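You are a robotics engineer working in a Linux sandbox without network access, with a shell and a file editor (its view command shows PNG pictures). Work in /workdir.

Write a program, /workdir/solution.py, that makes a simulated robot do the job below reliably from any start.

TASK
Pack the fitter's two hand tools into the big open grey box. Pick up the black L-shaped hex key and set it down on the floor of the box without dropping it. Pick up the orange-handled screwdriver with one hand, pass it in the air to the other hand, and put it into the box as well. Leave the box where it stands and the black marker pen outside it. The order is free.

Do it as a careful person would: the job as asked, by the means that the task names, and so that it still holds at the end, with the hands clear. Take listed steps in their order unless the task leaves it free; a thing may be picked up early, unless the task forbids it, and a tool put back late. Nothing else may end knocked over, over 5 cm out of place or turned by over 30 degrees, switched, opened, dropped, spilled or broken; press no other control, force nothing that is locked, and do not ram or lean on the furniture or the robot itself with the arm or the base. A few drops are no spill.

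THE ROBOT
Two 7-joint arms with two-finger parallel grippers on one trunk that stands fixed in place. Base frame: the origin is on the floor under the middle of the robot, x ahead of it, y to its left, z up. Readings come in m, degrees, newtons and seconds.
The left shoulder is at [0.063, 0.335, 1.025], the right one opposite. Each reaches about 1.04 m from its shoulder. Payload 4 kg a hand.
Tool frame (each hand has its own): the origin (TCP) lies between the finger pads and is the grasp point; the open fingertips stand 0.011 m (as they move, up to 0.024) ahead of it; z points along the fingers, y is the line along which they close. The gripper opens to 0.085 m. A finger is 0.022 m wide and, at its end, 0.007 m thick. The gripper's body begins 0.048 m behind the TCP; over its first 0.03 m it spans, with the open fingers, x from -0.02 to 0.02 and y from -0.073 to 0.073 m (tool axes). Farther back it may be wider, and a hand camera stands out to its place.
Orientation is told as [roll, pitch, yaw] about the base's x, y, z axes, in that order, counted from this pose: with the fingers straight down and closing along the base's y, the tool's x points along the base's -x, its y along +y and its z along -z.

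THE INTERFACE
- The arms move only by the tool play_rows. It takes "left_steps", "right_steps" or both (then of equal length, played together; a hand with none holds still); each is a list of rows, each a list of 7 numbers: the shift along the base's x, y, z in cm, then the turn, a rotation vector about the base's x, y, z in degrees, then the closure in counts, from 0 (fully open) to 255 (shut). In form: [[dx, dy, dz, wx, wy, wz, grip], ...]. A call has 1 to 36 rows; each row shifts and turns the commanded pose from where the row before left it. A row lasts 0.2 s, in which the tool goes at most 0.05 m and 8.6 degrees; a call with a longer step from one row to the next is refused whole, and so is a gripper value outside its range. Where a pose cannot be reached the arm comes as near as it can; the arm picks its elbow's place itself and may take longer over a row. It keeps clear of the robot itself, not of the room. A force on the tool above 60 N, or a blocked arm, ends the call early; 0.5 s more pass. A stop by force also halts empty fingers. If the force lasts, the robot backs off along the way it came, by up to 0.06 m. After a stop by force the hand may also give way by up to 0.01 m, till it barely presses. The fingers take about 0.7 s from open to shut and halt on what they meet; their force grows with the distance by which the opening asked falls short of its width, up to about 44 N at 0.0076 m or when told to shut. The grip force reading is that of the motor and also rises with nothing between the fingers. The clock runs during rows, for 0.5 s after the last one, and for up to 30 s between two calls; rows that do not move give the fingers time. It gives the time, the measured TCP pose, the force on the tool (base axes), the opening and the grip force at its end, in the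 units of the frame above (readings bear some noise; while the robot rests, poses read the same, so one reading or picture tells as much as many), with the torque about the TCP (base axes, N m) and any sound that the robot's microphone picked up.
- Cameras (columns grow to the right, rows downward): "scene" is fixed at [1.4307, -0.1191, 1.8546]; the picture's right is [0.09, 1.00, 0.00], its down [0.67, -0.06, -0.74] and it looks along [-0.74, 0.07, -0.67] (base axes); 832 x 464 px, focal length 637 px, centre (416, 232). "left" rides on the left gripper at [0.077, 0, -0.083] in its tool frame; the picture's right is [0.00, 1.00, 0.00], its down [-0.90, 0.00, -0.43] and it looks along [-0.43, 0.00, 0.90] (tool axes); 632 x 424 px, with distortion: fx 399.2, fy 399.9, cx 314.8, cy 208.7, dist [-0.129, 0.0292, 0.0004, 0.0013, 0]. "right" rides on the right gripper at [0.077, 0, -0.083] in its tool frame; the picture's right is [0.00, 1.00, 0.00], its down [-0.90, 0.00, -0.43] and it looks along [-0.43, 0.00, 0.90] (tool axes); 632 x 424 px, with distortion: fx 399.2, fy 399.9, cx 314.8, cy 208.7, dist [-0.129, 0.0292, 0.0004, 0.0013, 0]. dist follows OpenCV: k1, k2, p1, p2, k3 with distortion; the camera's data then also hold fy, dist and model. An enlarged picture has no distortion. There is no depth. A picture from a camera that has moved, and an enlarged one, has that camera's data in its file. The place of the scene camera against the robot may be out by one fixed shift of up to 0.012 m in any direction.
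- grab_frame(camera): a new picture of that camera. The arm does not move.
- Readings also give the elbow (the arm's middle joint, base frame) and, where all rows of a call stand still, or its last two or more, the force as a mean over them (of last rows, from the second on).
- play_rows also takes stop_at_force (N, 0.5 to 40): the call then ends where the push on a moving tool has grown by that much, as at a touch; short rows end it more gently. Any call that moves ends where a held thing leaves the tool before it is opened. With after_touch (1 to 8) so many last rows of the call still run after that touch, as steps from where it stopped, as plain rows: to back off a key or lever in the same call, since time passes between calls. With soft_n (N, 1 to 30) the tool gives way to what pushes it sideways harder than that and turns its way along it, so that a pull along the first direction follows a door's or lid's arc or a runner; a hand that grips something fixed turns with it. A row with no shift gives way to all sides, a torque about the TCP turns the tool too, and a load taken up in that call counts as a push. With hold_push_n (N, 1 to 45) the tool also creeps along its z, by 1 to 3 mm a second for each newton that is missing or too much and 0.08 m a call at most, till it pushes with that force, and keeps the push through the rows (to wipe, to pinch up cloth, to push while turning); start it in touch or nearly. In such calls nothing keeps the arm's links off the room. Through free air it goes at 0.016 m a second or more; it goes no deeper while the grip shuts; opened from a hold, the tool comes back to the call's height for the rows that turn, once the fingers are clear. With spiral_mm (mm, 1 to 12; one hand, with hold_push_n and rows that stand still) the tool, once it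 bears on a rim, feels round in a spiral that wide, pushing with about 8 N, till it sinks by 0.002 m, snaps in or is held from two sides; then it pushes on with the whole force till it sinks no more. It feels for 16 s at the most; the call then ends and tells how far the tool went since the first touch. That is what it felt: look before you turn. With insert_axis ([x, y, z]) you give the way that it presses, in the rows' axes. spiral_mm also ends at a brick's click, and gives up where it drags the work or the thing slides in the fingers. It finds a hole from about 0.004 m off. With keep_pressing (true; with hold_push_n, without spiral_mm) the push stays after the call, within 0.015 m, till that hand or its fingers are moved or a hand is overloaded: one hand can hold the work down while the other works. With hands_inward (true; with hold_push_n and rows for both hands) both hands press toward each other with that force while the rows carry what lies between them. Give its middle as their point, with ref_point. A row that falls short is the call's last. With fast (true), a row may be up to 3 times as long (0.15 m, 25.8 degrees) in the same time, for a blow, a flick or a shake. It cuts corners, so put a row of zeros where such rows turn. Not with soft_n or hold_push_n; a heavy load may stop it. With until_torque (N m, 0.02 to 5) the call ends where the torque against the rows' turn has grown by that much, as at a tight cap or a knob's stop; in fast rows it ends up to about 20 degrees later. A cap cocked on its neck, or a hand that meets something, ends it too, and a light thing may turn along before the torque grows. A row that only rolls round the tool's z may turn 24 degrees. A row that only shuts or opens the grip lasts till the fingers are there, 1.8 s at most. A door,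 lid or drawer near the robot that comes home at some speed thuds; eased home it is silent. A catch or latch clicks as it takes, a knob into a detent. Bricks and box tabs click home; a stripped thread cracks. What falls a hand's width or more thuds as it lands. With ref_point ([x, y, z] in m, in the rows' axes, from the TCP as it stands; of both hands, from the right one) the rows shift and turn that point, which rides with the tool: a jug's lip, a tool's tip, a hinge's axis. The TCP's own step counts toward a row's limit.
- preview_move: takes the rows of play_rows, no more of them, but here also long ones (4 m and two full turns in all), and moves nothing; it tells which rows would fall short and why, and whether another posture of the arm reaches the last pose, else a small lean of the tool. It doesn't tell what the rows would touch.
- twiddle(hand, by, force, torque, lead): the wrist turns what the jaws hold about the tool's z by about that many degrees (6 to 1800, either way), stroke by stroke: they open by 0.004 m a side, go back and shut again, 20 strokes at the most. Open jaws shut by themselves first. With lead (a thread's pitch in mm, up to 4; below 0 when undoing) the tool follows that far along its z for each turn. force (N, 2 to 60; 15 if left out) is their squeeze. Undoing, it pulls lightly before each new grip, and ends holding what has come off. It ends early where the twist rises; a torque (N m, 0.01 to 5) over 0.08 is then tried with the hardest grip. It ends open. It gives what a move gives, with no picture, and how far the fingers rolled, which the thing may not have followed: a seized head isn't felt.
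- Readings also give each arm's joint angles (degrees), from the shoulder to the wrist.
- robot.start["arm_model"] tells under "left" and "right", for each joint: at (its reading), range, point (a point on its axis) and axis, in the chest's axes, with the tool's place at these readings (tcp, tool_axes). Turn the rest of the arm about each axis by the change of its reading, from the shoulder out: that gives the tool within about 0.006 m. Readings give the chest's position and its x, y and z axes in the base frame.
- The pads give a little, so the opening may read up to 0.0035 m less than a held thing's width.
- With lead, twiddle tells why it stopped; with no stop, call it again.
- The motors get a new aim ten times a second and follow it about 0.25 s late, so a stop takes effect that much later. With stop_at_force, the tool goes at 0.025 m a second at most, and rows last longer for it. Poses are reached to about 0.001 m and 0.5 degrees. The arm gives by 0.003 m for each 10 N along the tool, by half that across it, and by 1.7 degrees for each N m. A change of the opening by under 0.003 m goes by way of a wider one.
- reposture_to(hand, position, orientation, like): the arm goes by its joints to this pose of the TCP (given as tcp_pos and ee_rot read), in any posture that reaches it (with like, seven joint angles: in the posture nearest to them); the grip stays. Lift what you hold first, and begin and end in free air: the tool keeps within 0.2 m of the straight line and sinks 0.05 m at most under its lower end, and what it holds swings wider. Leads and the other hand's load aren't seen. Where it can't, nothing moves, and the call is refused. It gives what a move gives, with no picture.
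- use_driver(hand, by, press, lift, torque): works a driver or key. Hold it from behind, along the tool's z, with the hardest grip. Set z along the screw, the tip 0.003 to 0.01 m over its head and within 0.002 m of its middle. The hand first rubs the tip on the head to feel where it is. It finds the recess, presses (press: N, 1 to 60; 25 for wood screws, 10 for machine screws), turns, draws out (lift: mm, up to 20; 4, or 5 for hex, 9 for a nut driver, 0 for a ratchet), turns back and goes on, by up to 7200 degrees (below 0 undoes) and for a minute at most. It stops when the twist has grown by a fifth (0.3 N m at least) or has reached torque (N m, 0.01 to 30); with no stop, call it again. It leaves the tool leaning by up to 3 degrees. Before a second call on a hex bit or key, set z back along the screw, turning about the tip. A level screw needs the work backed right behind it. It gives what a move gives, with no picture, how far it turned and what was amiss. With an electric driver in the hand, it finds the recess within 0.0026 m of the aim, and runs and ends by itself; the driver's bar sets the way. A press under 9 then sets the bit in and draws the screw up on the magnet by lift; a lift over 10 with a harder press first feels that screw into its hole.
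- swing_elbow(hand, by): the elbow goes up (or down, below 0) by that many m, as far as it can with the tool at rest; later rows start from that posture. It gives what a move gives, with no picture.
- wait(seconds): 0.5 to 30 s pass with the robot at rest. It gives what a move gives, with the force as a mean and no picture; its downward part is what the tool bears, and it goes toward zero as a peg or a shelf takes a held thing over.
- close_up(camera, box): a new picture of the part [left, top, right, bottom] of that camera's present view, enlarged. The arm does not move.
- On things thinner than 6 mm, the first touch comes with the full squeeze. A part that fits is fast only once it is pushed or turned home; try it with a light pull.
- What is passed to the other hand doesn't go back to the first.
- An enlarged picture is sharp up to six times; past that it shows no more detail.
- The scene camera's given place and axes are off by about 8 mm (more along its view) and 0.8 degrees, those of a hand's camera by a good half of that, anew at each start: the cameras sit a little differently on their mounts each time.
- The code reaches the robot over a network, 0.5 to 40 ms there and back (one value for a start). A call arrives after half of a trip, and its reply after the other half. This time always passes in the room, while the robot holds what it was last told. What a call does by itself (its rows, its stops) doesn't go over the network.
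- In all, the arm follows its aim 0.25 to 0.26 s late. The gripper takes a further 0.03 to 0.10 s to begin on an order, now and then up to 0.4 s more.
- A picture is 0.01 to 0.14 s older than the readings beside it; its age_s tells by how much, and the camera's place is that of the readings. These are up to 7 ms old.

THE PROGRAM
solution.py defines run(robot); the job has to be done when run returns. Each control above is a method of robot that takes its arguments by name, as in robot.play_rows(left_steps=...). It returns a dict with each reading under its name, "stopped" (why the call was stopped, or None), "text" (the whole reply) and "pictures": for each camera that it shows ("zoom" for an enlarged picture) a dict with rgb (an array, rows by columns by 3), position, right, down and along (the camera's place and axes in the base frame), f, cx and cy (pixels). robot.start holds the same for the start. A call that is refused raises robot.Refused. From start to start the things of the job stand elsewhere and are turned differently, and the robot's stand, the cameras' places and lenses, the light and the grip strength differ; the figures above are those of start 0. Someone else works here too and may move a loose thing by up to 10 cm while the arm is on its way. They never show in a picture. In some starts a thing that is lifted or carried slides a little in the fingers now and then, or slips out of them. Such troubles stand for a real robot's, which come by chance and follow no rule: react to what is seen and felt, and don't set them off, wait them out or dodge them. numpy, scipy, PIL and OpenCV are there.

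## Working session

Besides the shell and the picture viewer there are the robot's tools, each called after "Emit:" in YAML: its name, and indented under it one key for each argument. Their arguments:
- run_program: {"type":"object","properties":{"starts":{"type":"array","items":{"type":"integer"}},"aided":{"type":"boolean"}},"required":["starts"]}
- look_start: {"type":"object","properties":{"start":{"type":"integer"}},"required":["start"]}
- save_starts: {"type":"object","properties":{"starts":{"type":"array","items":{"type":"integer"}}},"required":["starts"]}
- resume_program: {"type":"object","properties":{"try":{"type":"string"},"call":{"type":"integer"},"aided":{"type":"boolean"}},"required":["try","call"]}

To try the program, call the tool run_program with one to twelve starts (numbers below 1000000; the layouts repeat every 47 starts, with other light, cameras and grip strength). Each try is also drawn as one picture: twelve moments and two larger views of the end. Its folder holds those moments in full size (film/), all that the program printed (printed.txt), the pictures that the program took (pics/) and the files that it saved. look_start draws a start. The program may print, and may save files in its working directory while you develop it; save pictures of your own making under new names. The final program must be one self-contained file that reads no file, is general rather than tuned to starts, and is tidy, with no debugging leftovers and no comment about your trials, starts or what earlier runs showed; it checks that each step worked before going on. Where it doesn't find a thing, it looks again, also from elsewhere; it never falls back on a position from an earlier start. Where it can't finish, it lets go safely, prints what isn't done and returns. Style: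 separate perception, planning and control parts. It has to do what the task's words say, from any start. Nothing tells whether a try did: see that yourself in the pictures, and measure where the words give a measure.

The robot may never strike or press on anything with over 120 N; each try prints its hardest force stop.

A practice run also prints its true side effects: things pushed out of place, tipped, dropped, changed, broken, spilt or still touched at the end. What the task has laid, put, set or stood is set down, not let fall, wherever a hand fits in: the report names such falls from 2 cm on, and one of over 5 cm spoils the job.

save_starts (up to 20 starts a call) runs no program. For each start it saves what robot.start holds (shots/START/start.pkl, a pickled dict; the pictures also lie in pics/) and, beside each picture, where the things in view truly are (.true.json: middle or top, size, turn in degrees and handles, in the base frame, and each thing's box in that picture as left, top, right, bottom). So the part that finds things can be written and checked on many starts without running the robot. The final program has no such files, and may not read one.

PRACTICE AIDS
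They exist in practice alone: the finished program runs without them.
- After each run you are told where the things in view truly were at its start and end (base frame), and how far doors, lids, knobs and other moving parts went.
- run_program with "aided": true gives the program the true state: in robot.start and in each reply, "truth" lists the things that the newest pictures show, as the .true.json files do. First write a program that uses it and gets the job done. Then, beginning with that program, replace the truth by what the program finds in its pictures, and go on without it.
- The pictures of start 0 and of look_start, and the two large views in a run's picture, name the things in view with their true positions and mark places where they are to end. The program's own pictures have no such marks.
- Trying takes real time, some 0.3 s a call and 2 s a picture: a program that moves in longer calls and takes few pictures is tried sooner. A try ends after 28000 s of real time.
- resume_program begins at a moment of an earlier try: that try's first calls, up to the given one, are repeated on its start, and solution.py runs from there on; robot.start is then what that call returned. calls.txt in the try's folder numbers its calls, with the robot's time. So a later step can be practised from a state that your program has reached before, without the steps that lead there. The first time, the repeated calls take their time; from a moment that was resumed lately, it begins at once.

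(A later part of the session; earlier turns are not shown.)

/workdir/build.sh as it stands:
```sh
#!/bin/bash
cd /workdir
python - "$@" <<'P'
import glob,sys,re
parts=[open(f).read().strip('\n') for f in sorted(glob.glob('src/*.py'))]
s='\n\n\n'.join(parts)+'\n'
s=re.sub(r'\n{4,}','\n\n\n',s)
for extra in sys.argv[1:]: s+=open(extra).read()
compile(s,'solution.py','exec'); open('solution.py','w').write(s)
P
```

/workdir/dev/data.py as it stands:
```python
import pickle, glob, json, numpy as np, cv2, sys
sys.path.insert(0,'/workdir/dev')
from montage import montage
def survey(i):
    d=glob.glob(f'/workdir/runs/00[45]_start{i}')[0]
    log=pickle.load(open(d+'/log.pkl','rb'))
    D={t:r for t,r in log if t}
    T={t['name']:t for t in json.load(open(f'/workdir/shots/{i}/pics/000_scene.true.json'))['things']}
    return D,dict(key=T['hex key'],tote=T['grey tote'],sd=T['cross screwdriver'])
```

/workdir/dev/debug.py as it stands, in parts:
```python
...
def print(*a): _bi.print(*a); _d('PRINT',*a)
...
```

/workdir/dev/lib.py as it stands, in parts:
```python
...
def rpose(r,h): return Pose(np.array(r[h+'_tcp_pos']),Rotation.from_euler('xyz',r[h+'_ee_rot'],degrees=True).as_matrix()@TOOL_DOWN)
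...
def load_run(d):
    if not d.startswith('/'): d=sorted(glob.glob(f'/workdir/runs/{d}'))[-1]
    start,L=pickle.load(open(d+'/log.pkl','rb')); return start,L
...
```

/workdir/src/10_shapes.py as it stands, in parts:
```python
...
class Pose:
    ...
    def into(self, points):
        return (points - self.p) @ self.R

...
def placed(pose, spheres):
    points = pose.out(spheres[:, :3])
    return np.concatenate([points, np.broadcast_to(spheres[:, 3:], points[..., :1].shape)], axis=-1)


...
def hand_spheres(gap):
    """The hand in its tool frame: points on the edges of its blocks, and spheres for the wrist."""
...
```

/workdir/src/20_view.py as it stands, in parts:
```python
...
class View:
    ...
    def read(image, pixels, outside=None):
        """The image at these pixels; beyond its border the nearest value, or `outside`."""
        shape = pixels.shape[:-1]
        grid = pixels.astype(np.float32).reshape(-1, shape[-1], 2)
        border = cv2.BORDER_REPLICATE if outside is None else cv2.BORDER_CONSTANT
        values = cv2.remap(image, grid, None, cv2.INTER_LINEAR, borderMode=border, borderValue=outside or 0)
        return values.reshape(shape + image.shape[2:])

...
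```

View /tmp/v.png

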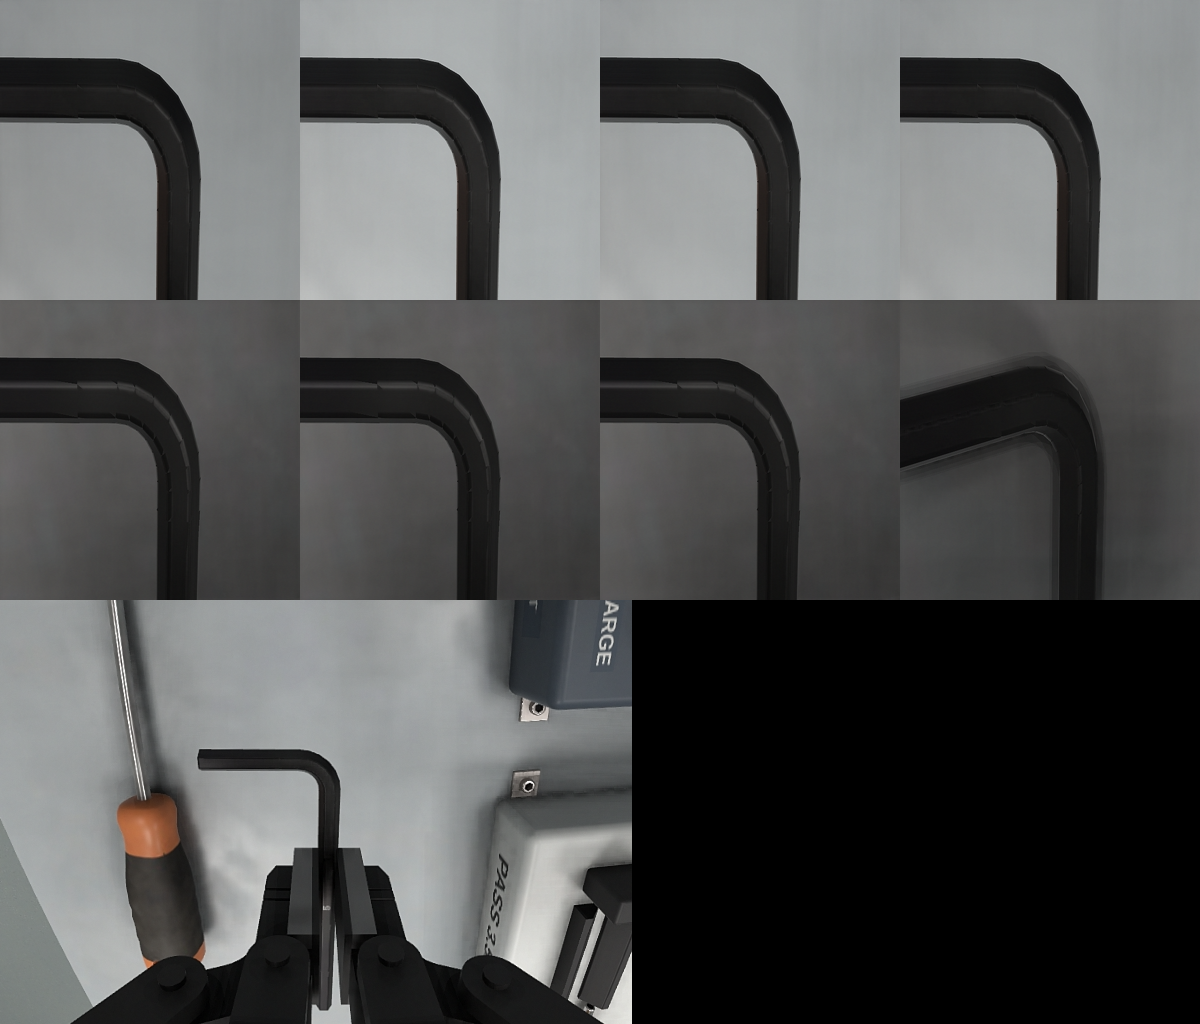

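Emit:
run_program:
  starts: [75,110,122,108]
  aided: true

```text
start 75: the program ran to its end; ended at 224 s after 92 calls; force stops 0; side effects: none; picture: runs/030_start75/film.png
truly, at the start (base frame, m): hex key middle [0.755, -0.12, 0.802], turned -102.0 degrees; grey tote middle [0.716, 0.219, 0.89], turned 9.0 degrees; cross screwdriver middle [0.633, -0.256, 0.815], turned 18.0 degrees
truly, at the end (base frame, m): hex key middle [0.711, 0.201, 0.806], turned -91.0 degrees; grey tote middle [0.716, 0.219, 0.89], turned 9.0 degrees; cross screwdriver middle [0.67, 0.255, 0.816], turned 43.0 degrees
truly, parts that move: amber charger hood turns from 0 (shut) to 80 (open) degrees: -0 at the start, -0 to -0 on the way, -0 at the end; red tester probe slides from 0 (shut) to 13 (open) mm: 0 at the start, 0 to 0 on the way, 0 at the end; orange charge button slides from 0 (shut) to 3 (open) mm: -0 at the start, -0 to -0 on the way, -0 at the end; red charger probe slides from 0 (shut) to 13 (open) mm: 0 at the start, 0 to 0 on the way, 0 at the end; black charge dial turns from 0 (shut) to 90 (open) degrees: 0 at the start, 0 to 0 on the way, 0 at the end; green test button slides from 0 (shut) to 3 (open) mm: -0 at the start, -0 to -0 on the way, -0 at the end; tester contact pin slides from 0 (shut) to 4 (open) mm: -0 at the start, -0 to -0 on the way, -0 at the end; charger contact pin slides from 0 (shut) to 4 (open) mm: -0 at the start, -0 to -0 on the way, -0 at the end
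Setback: the hex key isn't between the fingers.
The hex key is packed.
The screwdriver is packed.

start 110: the program ran to its end; ended at 262 s after 98 calls; force stops 0; side effects: none; picture: runs/030_start110/film.png
truly, at the start (base frame, m): hex key middle [0.696, -0.261, 0.802], turned 68.0 degrees; grey tote middle [0.766, 0.085, 0.89], turned 90.0 degrees; cross screwdriver middle [0.498, -0.308, 0.815], turned -84.0 degrees
truly, at the end (base frame, m): hex key middle [0.777, 0.084, 0.806], turned 45.0 degrees; grey tote middle [0.766, 0.085, 0.89], turned 90.0 degrees; cross screwdriver middle [0.728, 0.099, 0.816], turned -109.0 degrees; red tester probe middle [0.772, -0.57, 0.856], slid to 0.0 (shut 0.0, open 0.013)
truly, parts that move: red tester probe slides from 0 (shut) to 13 (open) mm: 0 at the start, 0 to 0 on the way, 0 at the end; amber charger hood turns from 0 (shut) to 80 (open) degrees: -0 at the start, -0 to -0 on the way, -0 at the end; red charger probe slides from 0 (shut) to 13 (open) mm: 0 at the start, 0 to 0 on the way, 0 at the end; orange charge button slides from 0 (shut) to 3 (open) mm: -0 at the start, -0 to -0 on the way, -0 at the end; black charge dial turns from 0 (shut) to 90 (open) degrees: 0 at the start, 0 to 0 on the way, 0 at the end; green test button slides from 0 (shut) to 3 (open) mm: -0 at the start, -0 to -0 on the way, -0 at the end; tester contact pin slides from 0 (shut) to 4 (open) mm: -0 at the start, -0 to -0 on the way, -0 at the end; charger contact pin slides from 0 (shut) to 4 (open) mm: -0 at the start, -0 to -0 on the way, -0 at the end
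The hex key is packed.
The screwdriver is packed.

start 122: the program ran to its end; ended at 252 s after 95 calls; force stops 0; side effects: none; picture: runs/030_start122/film.png
truly, at the start (base frame, m): hex key middle [0.755, -0.12, 0.802], turned -102.0 degrees; grey tote middle [0.716, 0.219, 0.89], turned 9.0 degrees; cross screwdriver middle [0.633, -0.256, 0.815], turned 18.0 degrees
truly, at the end (base frame, m): hex key middle [0.703, 0.222, 0.806], turned 30.0 degrees; grey tote middle [0.716, 0.219, 0.89], turned 9.0 degrees; cross screwdriver middle [0.694, 0.271, 0.816], turned 26.0 degrees
truly, parts that move: amber charger hood turns from 0 (shut) to 80 (open) degrees: -0 at the start, -0 to -0 on the way, -0 at the end; red tester probe slides from 0 (shut) to 13 (open) mm: 0 at the start, 0 to 0 on the way, 0 at the end; orange charge button slides from 0 (shut) to 3 (open) mm: -0 at the start, -0 to -0 on the way, -0 at the end; red charger probe slides from 0 (shut) to 13 (open) mm: 0 at the start, 0 to 0 on the way, 0 at the end; black charge dial turns from 0 (shut) to 90 (open) degrees: 0 at the start, 0 to 0 on the way, 0 at the end; tester contact pin slides from 0 (shut) to 4 (open) mm: -0 at the start, -0 to -0 on the way, -0 at the end; green test button slides from 0 (shut) to 3 (open) mm: -0 at the start, -0 to -0 on the way, -0 at the end; charger contact pin slides from 0 (shut) to 4 (open) mm: -0 at the start, -0 to -0 on the way, -0 at the end
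The hex key is packed.
The screwdriver is packed.

start 108: the program ran to its end; ended at 247 s after 78 calls; force stops 0; side effects: none; picture: runs/030_start108/film.png
truly, at the start (base frame, m): hex key middle [0.465, -0.067, 0.802], turned 156.0 degrees; grey tote middle [0.939, 0.25, 0.89], turned 89.0 degrees; cross screwdriver middle [0.572, -0.363, 0.815], turned -131.0 degrees
truly, at the end (base frame, m): hex key middle [0.977, 0.289, 0.806], turned -180.0 degrees; grey tote middle [0.939, 0.25, 0.89], turned 89.0 degrees; cross screwdriver middle [0.95, 0.189, 0.817], turned -116.0 degrees; red tester probe middle [0.722, -0.47, 0.856], slid to 0.0 (shut 0.0, open 0.013); tester contact pin middle [0.722, -0.362, 0.854], slid to -0.0 (shut 0.0, open 0.004)
truly, parts that move: red tester probe slides from 0 (shut) to 13 (open) mm: 0 at the start, 0 to 0 on the way, 0 at the end; amber charger hood turns from 0 (shut) to 80 (open) degrees: -0 at the start, -0 to -0 on the way, -0 at the end; red charger probe slides from 0 (shut) to 13 (open) mm: 0 at the start, 0 to 0 on the way, 0 at the end; orange charge button slides from 0 (shut) to 3 (open) mm: -0 at the start, -0 to -0 on the way, -0 at the end; black charge dial turns from 0 (shut) to 90 (open) degrees: 0 at the start, 0 to 0 on the way, 0 at the end; tester contact pin slides from 0 (shut) to 4 (open) mm: -0 at the start, -0 to -0 on the way, -0 at the end; green test button slides from 0 (shut) to 3 (open) mm: -0 at the start, -0 to -0 on the way, -0 at the end; charger contact pin slides from 0 (shut) to 4 (open) mm: -0 at the start, -0 to -0 on the way, -0 at the end
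The hex key is packed.
The screwdriver is packed.
```

```bash
cd /workdir && python dev/sum.py '030_*'; for d in runs/030*; do echo $d; grep RSS $d/dbg.txt | tr -s ' \n' ' '; echo; done
```

```text
030_start108: [l4.33/l12/0.052]; pick K; still 0.65/1.1; put l c3.89 l37; [r0.00/l0/-0.016]; pick S; still 0.91/1.9; held 0.92/2.2/-0.7; put l c4.84 l37
030_start110: slide K; search K; [r1.55/l24/0.068]; pick K; still 0.89/1.1; box 0.62 0.6; put r c0.22 l24; [r0.00/l0/-0.016]; pick S; still 0.91/1.3; held 0.88/4.8/-1.4; box 0.54 0.6; put l c0.94 l10; box 0.57 0.5
030_start122: slide K; search K; [l1.00/l24/0.052]; pick K; still 0.75/1.4; put l c0.17 l24; [r0.00/l0/-0.016]; pick S; still 0.91/0.9; held 0.88/9.6/-1.8; put l c0.73 l0
030_start75: [r3.27/l24/0.013]; pick K; still 0.20/3.4; !hex key isn't between the fingers.; search K; [r1.16/l12/0.036]; pick K; still 0.64/0.9; box 0.81 0.3; put r c0.99 l23; [r0.00/l0/-0.016]; pick S; still 0.91/1.2; held 0.88/6.1/1.5; box 0.86 0.1; put l c0.93 l0; box 0.86 0.2
runs/030_start108
 RSS 357 MB cpu 7 s RSS 381 MB cpu 27 s RSS 387 MB cpu 52 s RSS 414 MB cpu 55 s RSS 414 MB cpu 58 s RSS 427 MB cpu 72 s RSS 427 MB cpu 75 s RSS 427 MB cpu 77 s 
runs/030_start110
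 RSS 357 MB cpu 7 s RSS 375 MB cpu 26 s RSS 387 MB cpu 30 s RSS 387 MB cpu 32 s RSS 387 MB cpu 35 s RSS 387 MB cpu 37 s RSS 387 MB cpu 40 s RSS 409 MB cpu 44 s RSS 409 MB cpu 49 s RSS 409 MB cpu 53 s 
runs/030_start122
 RSS 357 MB cpu 7 s RSS 381 MB cpu 26 s RSS 388 MB cpu 31 s RSS 388 MB cpu 33 s RSS 398 MB cpu 36 s RSS 399 MB cpu 38 s RSS 399 MB cpu 41 s RSS 399 MB cpu 45 s RSS 399 MB cpu 47 s RSS 399 MB cpu 49 s 
runs/030_start75
 RSS 356 MB cpu 7 s RSS 380 MB cpu 25 s RSS 380 MB cpu 29 s RSS 380 MB cpu 30 s RSS 380 MB cpu 32 s RSS 380 MB cpu 34 s RSS 380 MB cpu 36 s RSS 424 MB cpu 44 s RSS 425 MB cpu 48 s RSS 438 MB cpu 51 s 
```

```bash
cd /workdir && ./build.sh dev/debug.py && rm -rf runs/00* runs/01[0-8]* && du -sh runs
```

```text
2.0G	runs
```

Emit:
run_program:
  starts: [142,144,146,147,150,152,153,154]
  aided: true

```text
start 142: the program ran to its end; ended at 189 s after 77 calls; force stops 0; side effects: none; picture: runs/031_start142/film.png
truly, at the start (base frame, m): hex key middle [0.669, -0.284, 0.802], turned 16.0 degrees; grey tote middle [0.712, 0.133, 0.89], turned -85.0 degrees; cross screwdriver middle [0.498, -0.318, 0.815], turned -102.0 degrees
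truly, at the end (base frame, m): hex key middle [0.679, 0.056, 0.806], turned 46.0 degrees; grey tote middle [0.712, 0.133, 0.89], turned -85.0 degrees; cross screwdriver middle [0.734, 0.127, 0.816], turned -48.0 degrees; red tester probe middle [0.772, -0.57, 0.856], slid to 0.0 (shut 0.0, open 0.013)
truly, parts that move: red tester probe slides from 0 (shut) to 13 (open) mm: 0 at the start, 0 to 0 on the way, 0 at the end; amber charger hood turns from 0 (shut) to 80 (open) degrees: -0 at the start, -0 to -0 on the way, -0 at the end; red charger probe slides from 0 (shut) to 13 (open) mm: 0 at the start, 0 to 0 on the way, 0 at the end; orange charge button slides from 0 (shut) to 3 (open) mm: -0 at the start, -0 to -0 on the way, -0 at the end; black charge dial turns from 0 (shut) to 90 (open) degrees: 0 at the start, 0 to 0 on the way, 0 at the end; green test button slides from 0 (shut) to 3 (open) mm: -0 at the start, -0 to -0 on the way, -0 at the end; tester contact pin slides from 0 (shut) to 4 (open) mm: -0 at the start, -0 to -0 on the way, -0 at the end; charger contact pin slides from 0 (shut) to 4 (open) mm: -0 at the start, -0 to -0 on the way, -0 at the end
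The hex key is packed.
The screwdriver is packed.

start 144: the program ran to its end; ended at 230 s after 92 calls; force stops 0; side effects: none; picture: runs/031_start144/film.png
truly, at the start (base frame, m): hex key middle [0.546, -0.19, 0.802], turned 69.0 degrees; grey tote middle [0.734, 0.148, 0.89], turned 174.0 degrees; cross screwdriver middle [0.633, -0.351, 0.815], turned 153.0 degrees
truly, at the end (base frame, m): hex key middle [0.722, 0.149, 0.806], turned -135.0 degrees; grey tote middle [0.734, 0.148, 0.89], turned 174.0 degrees; cross screwdriver middle [0.697, 0.19, 0.816], turned 26.0 degrees; red tester probe middle [0.772, -0.57, 0.856], slid to 0.0 (shut 0.0, open 0.013)
truly, parts that move: red charger probe slides from 0 (shut) to 13 (open) mm: 0 at the start, 0 to 0 on the way, 0 at the end; amber charger hood turns from 0 (shut) to 80 (open) degrees: -0 at the start, -0 to -0 on the way, -0 at the end; orange charge button slides from 0 (shut) to 3 (open) mm: -0 at the start, -0 to -0 on the way, -0 at the end; red tester probe slides from 0 (shut) to 13 (open) mm: 0 at the start, 0 to 0 on the way, 0 at the end; black charge dial turns from 0 (shut) to 90 (open) degrees: 0 at the start, 0 to 0 on the way, 0 at the end; green test button slides from 0 (shut) to 3 (open) mm: -0 at the start, -0 to -0 on the way, -0 at the end; tester contact pin slides from 0 (shut) to 4 (open) mm: -0 at the start, -0 to -0 on the way, -0 at the end; charger contact pin slides from 0 (shut) to 4 (open) mm: -0 at the start, -0 to -0 on the way, -0 at the end
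Setback: the hex key isn't between the fingers.
The hex key is packed.
The screwdriver is packed.

start 146: the program ran to its end; ended at 216 s after 79 calls; force stops 0; side effects: none; picture: runs/031_start146/film.png
truly, at the start (base frame, m): hex key middle [0.635, -0.203, 0.802], turned -27.0 degrees; grey tote middle [0.8, 0.27, 0.89], turned 0.0 degrees; cross screwdriver middle [0.602, -0.002, 0.815], turned 72.0 degrees
truly, at the end (base frame, m): hex key middle [0.79, 0.28, 0.806], turned 15.0 degrees; grey tote middle [0.8, 0.27, 0.89], turned 0.0 degrees; cross screwdriver middle [0.761, 0.309, 0.816], turned 28.0 degrees
truly, parts that move: amber charger hood turns from 0 (shut) to 80 (open) degrees: -0 at the start, -0 to -0 on the way, -0 at the end; red tester probe slides from 0 (shut) to 13 (open) mm: 0 at the start, 0 to 0 on the way, 0 at the end; orange charge button slides from 0 (shut) to 3 (open) mm: -0 at the start, -0 to -0 on the way, -0 at the end; green test button slides from 0 (shut) to 3 (open) mm: -0 at the start, -0 to -0 on the way, -0 at the end; red charger probe slides from 0 (shut) to 13 (open) mm: 0 at the start, 0 to 0 on the way, 0 at the end; black charge dial turns from 0 (shut) to 90 (open) degrees: 0 at the start, 0 to 0 on the way, 0 at the end; tester contact pin slides from 0 (shut) to 4 (open) mm: -0 at the start, -0 to -0 on the way, -0 at the end; charger contact pin slides from 0 (shut) to 4 (open) mm: -0 at the start, -0 to -0 on the way, -0 at the end
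The hex key is packed.
The screwdriver is packed.

start 147: the program ran to its end; ended at 213 s after 88 calls; force stops 0; side effects: none; picture: runs/031_start147/film.png
truly, at the start (base frame, m): hex key middle [0.636, -0.289, 0.802], turned 123.0 degrees; grey tote middle [0.687, 0.174, 0.89], turned -73.0 degrees; cross screwdriver middle [0.516, -0.236, 0.815], turned -94.0 degrees
truly, at the end (base frame, m): hex key middle [0.7, 0.175, 0.806], turned -120.0 degrees; grey tote middle [0.687, 0.174, 0.89], turned -73.0 degrees; cross screwdriver middle [0.641, 0.217, 0.816], turned -124.0 degrees
truly, parts that move: amber charger hood turns from 0 (shut) to 80 (open) degrees: -0 at the start, -0 to -0 on the way, -0 at the end; red charger probe slides from 0 (shut) to 13 (open) mm: 0 at the start, 0 to 0 on the way, 0 at the end; orange charge button slides from 0 (shut) to 3 (open) mm: -0 at the start, -0 to -0 on the way, -0 at the end; black charge dial turns from 0 (shut) to 90 (open) degrees: 0 at the start, 0 to 0 on the way, 0 at the end; tester contact pin slides from 0 (shut) to 4 (open) mm: -0 at the start, -0 to -0 on the way, -0 at the end; red tester probe slides from 0 (shut) to 13 (open) mm: 0 at the start, 0 to 0 on the way, 0 at the end; green test button slides from 0 (shut) to 3 (open) mm: -0 at the start, -0 to -0 on the way, -0 at the end; charger contact pin slides from 0 (shut) to 4 (open) mm: -0 at the start, -0 to -0 on the way, -0 at the end
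Setback: the right hand met something on its way to the screwdriver.
The hex key is packed.
The screwdriver is packed.

start 150: the program ran to its end; ended at 207 s after 78 calls; force stops 0; side effects: none; picture: runs/031_start150/film.png
truly, at the start (base frame, m): hex key middle [0.665, -0.319, 0.802], turned 123.0 degrees; grey tote middle [0.768, 0.113, 0.89], turned -152.0 degrees; cross screwdriver middle [0.563, -0.333, 0.815], turned 97.0 degrees
truly, at the end (base frame, m): hex key middle [0.754, 0.114, 0.806], turned -75.0 degrees; grey tote middle [0.768, 0.113, 0.89], turned -152.0 degrees; cross screwdriver middle [0.673, 0.048, 0.816], turned -77.0 degrees; red tester probe middle [0.772, -0.57, 0.856], slid to 0.0 (shut 0.0, open 0.013)
truly, parts that move: red tester probe slides from 0 (shut) to 13 (open) mm: 0 at the start, 0 to 0 on the way, 0 at the end; amber charger hood turns from 0 (shut) to 80 (open) degrees: -0 at the start, -0 to -0 on the way, -0 at the end; red charger probe slides from 0 (shut) to 13 (open) mm: 0 at the start, 0 to 0 on the way, 0 at the end; orange charge button slides from 0 (shut) to 3 (open) mm: -0 at the start, -0 to -0 on the way, -0 at the end; black charge dial turns from 0 (shut) to 90 (open) degrees: 0 at the start, 0 to 0 on the way, 0 at the end; green test button slides from 0 (shut) to 3 (open) mm: -0 at the start, -0 to -0 on the way, -0 at the end; tester contact pin slides from 0 (shut) to 4 (open) mm: -0 at the start, -0 to -0 on the way, -0 at the end; charger contact pin slides from 0 (shut) to 4 (open) mm: -0 at the start, -0 to -0 on the way, -0 at the end
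The hex key is packed.
The screwdriver is packed.

start 152: the program ran to its end; ended at 697 s after 177 calls; force stops 0; side effects: none; picture: runs/031_start152/film.png
truly, at the start (base frame, m): hex key middle [0.601, -0.203, 0.802], turned 171.0 degrees; grey tote middle [0.915, 0.204, 0.89], turned -33.0 degrees; cross screwdriver middle [0.683, -0.39, 0.815], turned 115.0 degrees
truly, at the end (base frame, m): hex key middle [0.899, 0.192, 0.806], turned -138.0 degrees; grey tote middle [0.915, 0.204, 0.89], turned -33.0 degrees; cross screwdriver middle [0.652, 0.059, 0.815], turned -45.0 degrees
truly, parts that move: amber charger hood turns from 0 (shut) to 80 (open) degrees: -0 at the start, -0 to -0 on the way, -0 at the end; red tester probe slides from 0 (shut) to 13 (open) mm: 0 at the start, 0 to 0 on the way, 0 at the end; orange charge button slides from 0 (shut) to 3 (open) mm: -0 at the start, -0 to -0 on the way, -0 at the end; green test button slides from 0 (shut) to 3 (open) mm: -0 at the start, -0 to -0 on the way, -0 at the end; red charger probe slides from 0 (shut) to 13 (open) mm: 0 at the start, 0 to 0 on the way, 0 at the end; black charge dial turns from 0 (shut) to 90 (open) degrees: 0 at the start, 0 to 0 on the way, 0 at the end; tester contact pin slides from 0 (shut) to 4 (open) mm: -0 at the start, -0 to -0 on the way, -0 at the end; charger contact pin slides from 0 (shut) to 4 (open) mm: -0 at the start, -0 to -0 on the way, -0 at the end
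Setback: the left hand didn't get hold of the screwdriver.
Setback: the left hand didn't get hold of the screwdriver.
Setback: the left hand didn't get hold of the screwdriver.
Setback: the left hand didn't get hold of the screwdriver.
Setback: the left hand didn't get hold of the screwdriver.
Setback: the left hand didn't get hold of the screwdriver.
Setback: the left hand didn't get hold of the screwdriver.
Setback: the left hand didn't get hold of the screwdriver.
The hex key is packed.
Not done: the screwdriver isn't packed.

start 153: the program ran to its end; ended at 199 s after 79 calls; force stops 0; side effects: none; picture: runs/031_start153/film.png
truly, at the start (base frame, m): hex key middle [0.628, -0.14, 0.802], turned 153.0 degrees; grey tote middle [0.547, 0.149, 0.89], turned -93.0 degrees; cross screwdriver middle [0.486, -0.31, 0.815], turned -83.0 degrees; amber charger hood middle [0.718, -0.227, 0.873], turned to -0.0 degrees (shut 0.0, open 80.0)
truly, at the end (base frame, m): hex key middle [0.535, 0.124, 0.806], turned -135.0 degrees; grey tote middle [0.547, 0.149, 0.89], turned -93.0 degrees; cross screwdriver middle [0.526, 0.194, 0.817], turned -131.0 degrees
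truly, parts that move: amber charger hood turns from 0 (shut) to 80 (open) degrees: -0 at the start, -0 to -0 on the way, -0 at the end; orange charge button slides from 0 (shut) to 3 (open) mm: -0 at the start, -0 to -0 on the way, -0 at the end; red charger probe slides from 0 (shut) to 13 (open) mm: 0 at the start, 0 to 0 on the way, 0 at the end; tester contact pin slides from 0 (shut) to 4 (open) mm: -0 at the start, -0 to -0 on the way, -0 at the end; black charge dial turns from 0 (shut) to 90 (open) degrees: 0 at the start, 0 to 0 on the way, 0 at the end; red tester probe slides from 0 (shut) to 13 (open) mm: 0 at the start, 0 to 0 on the way, 0 at the end; green test button slides from 0 (shut) to 3 (open) mm: -0 at the start, -0 to -0 on the way, -0 at the end; charger contact pin slides from 0 (shut) to 4 (open) mm: -0 at the start, -0 to -0 on the way, -0 at the end
The hex key is packed.
The screwdriver is packed.

start 154: the program ran to its end; ended at 246 s after 96 calls; force stops 0; side effects: none; picture: runs/031_start154/film.png
truly, at the start (base frame, m): hex key middle [0.668, -0.115, 0.802], turned -60.0 degrees; grey tote middle [0.848, 0.178, 0.89], turned -3.0 degrees; cross screwdriver middle [0.576, -0.423, 0.815], turned 79.0 degrees
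truly, at the end (base frame, m): hex key middle [0.799, 0.195, 0.806], turned -46.0 degrees; grey tote middle [0.848, 0.178, 0.89], turned -3.0 degrees; cross screwdriver middle [0.893, 0.168, 0.816], turned -63.0 degrees; red tester probe middle [0.772, -0.52, 0.856], slid to 0.0 (shut 0.0, open 0.013)
truly, parts that move: red tester probe slides from 0 (shut) to 13 (open) mm: 0 at the start, 0 to 0 on the way, 0 at the end; amber charger hood turns from 0 (shut) to 80 (open) degrees: -0 at the start, -0 to -0 on the way, -0 at the end; red charger probe slides from 0 (shut) to 13 (open) mm: 0 at the start, 0 to 0 on the way, 0 at the end; black charge dial turns from 0 (shut) to 90 (open) degrees: 0 at the start, 0 to 0 on the way, 0 at the end; tester contact pin slides from 0 (shut) to 4 (open) mm: -0 at the start, -0 to -0 on the way, -0 at the end; orange charge button slides from 0 (shut) to 3 (open) mm: -0 at the start, -0 to -0 on the way, -0 at the end; green test button slides from 0 (shut) to 3 (open) mm: -0 at the start, -0 to -0 on the way, -0 at the end; charger contact pin slides from 0 (shut) to 4 (open) mm: -0 at the start, -0 to -0 on the way, -0 at the end
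Setback: the box has been moved.
Setback: the screwdriver isn't between the fingers.
The hex key is packed.
The screwdriver is packed.
```

```bash
cd /workdir; python dev/sum.py '031_*'; for d in runs/031*; do grep RSS $d/dbg.txt | tail -1; done
```

```text
031_start142: [r0.74/l12/0.036]; pick K; still 0.77/0.3; box 0.68 8.8; put r c0.61 l12; [r0.00/l0/-0.016]; pick S; still 0.91/1.4; held 0.88/1.9/-0.1; box 0.65 7.4; put l c0.54 l0; box 0.64 7.3
031_start144: [l0.29/l12/0.036]; pick K; still 0.15/9.5; !hex key isn't between the fingers.; [r0.79/l24/0.036]; pick K; still 0.63/2.2; box 0.89 0.1; put r c0.21 l24; [r0.13/l12/-0.016]; pick S; still 0.90/1.5; held 0.88/6.1/-1.5; box 0.90 0.1; put l c0.90 l0; box 0.85 0.0
031_start146: [l0.70/l24/0.036]; pick K; still 0.76/0.4; box 0.96 0.1; put l c0.17 l24; [r0.00/l0/-0.016]; pick S; still 0.86/0.4; held 0.73/2.6/0.7; box 0.91 0.2; put l c1.01 l0; box 0.94 0.2
031_start147: [r0.74/l24/0.036]; pick K; still 0.60/0.3; box 0.77 0.4; put r c0.21 l24; [r0.00/l0/-0.016]; pick S; !right hand met something on its way to the screwdriver.; [r0.01/l0/-0.016]; pick S; still 0.92/1.3; held 0.87/3.3/-0.4; box 0.72 0.2; put l c0.67 l0; box 0.73 0.1
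031_start150: [r1.66/l12/0.021]; pick K; still 0.55/1.0; box 0.91 0.1; put r c0.53 l22; [r0.00/l0/-0.016]; pick S; still 0.88/1.3; held 0.88/6.7/1.7; box 0.87 0.4; put l c1.31 l0; box 0.86 0.4
031_start152: [l1.51/l12/0.036]; pick K; still 0.64/1.4; box 0.57 3.3; put l c1.04 l23; [r0.12/l8/-0.016]; pick S; still 0.84/0.2; held 0.67/1.8/-0.8; !left hand didn't get hold of the screwdriver.; held 0.65/1.7/-0.3; !left hand didn't get hold of the screwdriver.; held 0.77/0.6/0.2; !left hand didn't get hold of the screwdriver.; held 0.68/0.8/0.3; !left hand didn't get hold of the screwdriver.; set_aside S; put r c0.78 l4; [r0.11/l0/-0.016]; pick S; still 0.92/2.9; held 0.90/4.5/-1.1; !left hand didn't get hold of the screwdriver.; held 0.90/1.3/-0.1; !left hand didn't get hold of the screwdriver.; held 0.90/0.2/0.0; !left hand didn't get hold of the screwdriver.; held 0.90/1.6/0.3; !left hand didn't get hold of the screwdriver.; set_aside S; put r c0.90 l11; box 0.62 0.1; !Not done: the screwdriver isn't packed.
031_start153: [r1.48/l0/0.021]; pick K; still 0.58/1.3; box 0.82 0.4; put r c0.05 l0; [r0.00/l0/-0.016]; pick S; still 0.85/0.8; held 0.76/3.9/-0.8; box 0.81 0.3; put l c0.60 l0; box 0.83 0.1
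031_start154: [l0.73/l24/0.036]; pick K; still 0.70/1.9; box 0.57 0.7 True; !box has been moved.; box 0.72 0.2; put l c0.29 l24; [r0.00/l0/-0.016]; pick S; still 0.14/7.0; !screwdriver isn't between the fingers.; [r0.00/l0/-0.016]; pick S; still 0.91/1.4; held 0.91/2.7/-0.9; box 0.68 1.1; put l c1.60 l23; box 0.65 0.1
 RSS 245 MB cpu 36 s
 RSS 246 MB cpu 42 s
 RSS 244 MB cpu 52 s
 RSS 246 MB cpu 41 s
 RSS 246 MB cpu 44 s
 RSS 272 MB cpu 361 s
 RSS 246 MB cpu 38 s
 RSS 246 MB cpu 55 s
```

```bash
cd /workdir && awk '/> plan_pass/{c++} c==1||c==5' runs/031_start152/dbg.txt | cut -c1-290 | head -60; echo; grep -B12 -A6 "box has been moved" runs/031_start154/dbg.txt | cut -c1-200
```

```text
 > plan_pass 
 < plan_pass G((-0.069, 0, 0) [-0.0589  0.     -0.0254] ax [-0.83  0.   -0.56]) A(right c2.47 [ 0.4347 -0.2957  1.0208] lean 45 q[-45   1   0 115 -45  78  21]) A(left c2.47 [ 0.4821 -0.3109  1.0184] lean 54 q[ 38  31   0  82 -62  44  27]) 32.6s 
 > pass_on screwdriver
   #54 t175.1 play r n12 f p[ 0.4356 -0.2965  1.0205] gap 0.0259 F[-0.3, 0.0, -0.7] q[-32   7  -1 124 -55  60  25] 
   #55 t178.5 play l n13 f p[0.5778 0.1634 1.0781] gap 0.0851 F[0.4, 0.1, 0.2] q[ 14  21  12  81 -29  68  12] 
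   #56 t181.6 play l n13 f p[ 0.4773 -0.2294  1.0779] gap 0.0851 F[-0.3, -0.4, 0.3] q[ 32  32  -8  83 -57  40  24] 
   #57 grab_frame {'camera': 'right'}
   #58 grab_frame {'camera': 'left'}
   cal left 6 [ 0.0051 -0.0006 -0.0001 -0.0014  0.0023 -0.0041]
   HELD S([ 0.4305 -0.2787  1.0095] yaw 139.0 z1 sc 0.67) apart 1.8 tilt -0.8 err mm [ 2.5  1.3 -4.5] true yaw 142.0 tilt 35
   #59 t192.7 play l n1 f p[ 0.4775 -0.2288  1.0778] gap 0.0519 F[-0.8, 0.0, -1.0] q[ 32  32  -8  83 -57  40  25] 
   #60 t193.8 play l n3 f p[ 0.4786 -0.2319  1.0759] gap 0.0519 F[0.4, -0.4, 0.0] q[ 32  32  -9  82 -58  40  26] 
   #61 t197.6 play l n7 f5 p[ 0.482  -0.2899  1.037 ] gap 0.0519 F[1.3, 1.0, 0.8] q[ 37  40 -10  76 -57  36  25] stopped in row 5 (left hand): TOUCH; t
   #62 t199.3 play l n6 f p[ 0.4782 -0.2308  1.077 ] gap 0.0519 F[0.0, -0.6, -0.2] q[ 32  32 -10  82 -56  41  25] 
 RSS 245 MB cpu 70 s
 PRINT Setback: the left hand didn't get hold of the screwdriver.
 > plan_pass 
 < plan_pass G((-0.069, 0, 0) [-0.0589  0.     -0.0254] ax [-0.83  0.   -0.56]) A(right c2.59 [ 0.4352 -0.3007  1.0178] lean 45 q[ -40   14    0  100  -40   90 -150]) A(left c2.59 [ 0.4842 -0.3013  1.0184] lean 54 q[ 48  23   0  96 -62  17  11]) 36.5s 
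 > pass_on screwdriver
   #117 t467.0 play r n13 f p[ 0.549  -0.1954  0.9852] gap 0.0272 F[-0.8, 0.0, -1.6] q[   8   35   10   74  -27   83 -116] 
   #118 t470.0 play r n12 f p[ 0.4341 -0.3005  1.0188] gap 0.0272 F[-0.1, -0.1, 0.0] q[ -11   17   25  112  -50   79 -141] 
   #119 t471.1 play l n1 f p[0.4186 0.5013 1.1198] gap 0.0849 F[-0.8, -0.4, -0.2] q[-12  11  18  81  -3  88  29] 
   #120 t472.5 play l n1 f p[0.4186 0.5014 1.1198] gap 0.0199 F[0.0, 0.9, 0.5] q[-12  11  18  81  -3  88  29] 
   #121 t476.4 play l n15 f p[0.5817 0.1093 1.0871] gap 0.0199 F[0.6, -0.5, 0.2] q[ 10  17  -2  88 -27  52  17] 
   #122 t479.5 play l n12 f p[ 0.4517 -0.2268  1.0787] gap 0.0199 F[-0.6, 0.2, -0.9] q[ 37  24 -16  96 -45  12  -3] 
   #123 grab_frame {'camera': 'right'}
   #124 grab_frame {'camera': 'left'}
   HELD S([ 0.4222 -0.2862  1.0094] yaw 159.0 z1 sc 0.90) apart 4.5 tilt -1.1 err mm [ 2.2  3.8 -3.6] true yaw 163.0 tilt 45
   #125 t481.3 play l n1 f p[ 0.4521 -0.2265  1.0789] gap 0.0518 F[-0.3, -0.1, 0.0] q[ 37  24 -16  96 -45  12  -3] 
   #126 t482.4 play l n3 f p[ 0.4511 -0.227   1.0757] gap 0.0518 F[0.3, 0.4, -0.3] q[ 35  24 -19  97 -46  10   0] 
   #127 t486.1 play l n7 f5 p[ 0.4761 -0.2796  1.0362] gap 0.0518 F[0.0, 1.6, 0.7] q[ 39  34 -18  89 -44   7   0] stopped in row 5 (left hand): TOUCH (h
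   #128 t487.9 play l n6 f p[ 0.4507 -0.2254  1.0751] gap 0.0518 F[0.5, 0.9, 0.3] q[ 36  24 -18  97 -44  10  -1] 
 RSS 255 MB cpu 237 s
 PRINT Setback: the left hand didn't get hold of the screwdriver.

   #29 grab_frame {'camera': 'left'}
   STILL S([ 0.677  -0.1629  0.8025] yaw 119.4 z-1 sc 0.70) apart 1.9 err mm [ 0.6 -1.3  0.5] true yaw -60.0 tilt 0
   #30 t79.0 play l n1 f p[ 0.6583 -0.1294  0.8265] gap 0.0058 F[1.2, -0.8, 2.8] q[ 39  58  15  58 -32  46  44] 
   #31 t80.4 play l n4 f p[ 0.6577 -0.1288  0.8327] gap 0.0058 F[-0.7, 0.6, -0.6] q[ 39  58  15  58 -32  47  44] 
   #32 t82.5 play l n8 f p[ 0.6589 -0.1298  0.9045] gap 0.0058 F[-0.4, 0.3, -0.3] q[ 40  54  16  53 -29  56  40] 
 RSS 246 MB cpu 23 s
 > pack hex key
   #33 t87.3 play l n18 f p[0.7924 0.171  1.0377] gap 0.0058 F[0.4, 0.3, -0.7] q[ 25  49  33  40 -22  71  -5] 
   #34 grab_frame {'camera': 'scene'}
   < find_box S([0.8351 0.1947 0.8   ] yaw -3.0 z1 sc 0.73) 1.6s err mm [-12.9  16.7   0. ] true yaw -3.0 tilt 0
   BOXCHECK 0.57 0.7 True
 RSS 246 MB cpu 25 s
 PRINT Setback: the box has been moved.
 > locate_box 
   #35 grab_frame {'camera': 'scene'}
   < find_box S([0.8352 0.1944 0.8   ] yaw 177.1 z1 sc 0.70) 2.3s err mm [-12.8  16.4   0. ] true yaw -3.0 tilt 0
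   #36 t93.6 play l n10 f p[0.7433 0.189  1.2452] gap 0.0058 F[0.2, -0.4, -0.1] q[ 30  30  37  45 -19  70  -4] 
   #37 grab_frame {'camera': 'left'}
   < find_box S([0.8502 0.1744 0.8   ] yaw 177.2 z1 sc 0.98) 1.3s err mm [ 2.2 -3.6  0. ] true yaw -3.0 tilt 0
```

```bash
cd /workdir && cat > dev/t_hh.py <<'E'
exec(open('/workdir/dev/lib.py').read())
start,L=load_run('031_start152')
for n,(name,k,r,st) in enumerate(L,1):
    if 'pass_on' in st and k.get('stop_at_force'):
        l,rr=rpose(r,'left'),rpose(r,'right')
        a=placed(l,hand_spheres(round(r['left_finger_gap'],3))); b=placed(rr,hand_spheres(round(r['right_finger_gap'],3)))
        d=np.linalg.norm(a[:,None,:3]-b[None,:,:3],axis=2)-a[:,None,3]-b[None,:,3]
        i,j=np.unravel_index(d.argmin(),d.shape)
        print(n,'gap %.1f'%(1000*d.min()),'taker pt',l.into(a[i,:3]),a[i,3],'giver pt',rr.into(b[j,:3]),b[j,3], r['stopped'][:200])
E
python dev/t_hh.py; python - <<'E'
from PIL import Image
import glob
fs=sorted(glob.glob('/workdir/runs/031_start152/pics/*.png')); print([f.split('/')[-1] for f in fs][14:24])
E
```

```text
61 gap 2.6 taker pt [-0.     0.059 -0.024] 0.0 giver pt [ 0.013 -0.058 -0.048] 0.0 stopped in row 5 (left hand): the force on the tool changed by as much as was asked; the commanded pose now lies on the row's line, as far along as the tool got
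74 gap 2.0 taker pt [-0.013  0.059 -0.024] 0.0 giver pt [ 0.    -0.05  -0.042] 0.0 stopped in row 6 (left hand): the force on the tool changed by as much as was asked (hand on the other arm); the commanded pose now lies on the row's line, as far along as the tool got
85 gap 2.4 taker pt [-0.013  0.059 -0.024] 0.0 giver pt [ 0.    -0.05  -0.042] 0.0 stopped in row 6 (left hand): the force on the tool changed by as much as was asked; the commanded pose now lies on the row's line, as far along as the tool got
95 gap 3.0 taker pt [-0.013  0.059 -0.024] 0.0 giver pt [-0.    -0.05  -0.042] 0.0 stopped in row 6 (left hand): the force on the tool changed by as much as was asked (hand on the other arm); the commanded pose now lies on the row's line, as far along as the tool got
127 gap 1.1 taker pt [-0.006  0.041 -0.018] 0.0 giver pt [-0.013  0.05  -0.03 ] 0.0 stopped in row 5 (left hand): the force on the tool changed by as much as was asked (hand on the other arm); the commanded pose now lies on the row's line, as far along as the tool got
139 gap 1.9 taker pt [-0.006  0.041 -0.018] 0.0 giver pt [-0.013  0.05  -0.03 ] 0.0 stopped in row 5 (left hand): the force on the tool changed by as much as was asked; the commanded pose now lies on the row's line, as far along as the tool got
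149 gap 2.3 taker pt [ 0.     0.059 -0.024] 0.0 giver pt [-0.013  0.058 -0.048] 0.0 stopped in row 5 (left hand): the force on the tool changed by as much as was asked (hand on the other arm); the commanded pose now lies on the row's line, as far along as the tool got
159 gap 2.6 taker pt [-0.006  0.041 -0.018] 0.0 giver pt [-0.013  0.05  -0.03 ] 0.0 stopped in row 6 (left hand): the force on the tool changed by as much as was asked (hand on the other arm); the commanded pose now lies on the row's line, as far along as the tool got
['054_left.png', '059_right.png', '065_right.png', '074_right.png', '075_left.png', '090_right.png', '091_left.png', '103_right.png', '104_left.png', '115_right.png']
```

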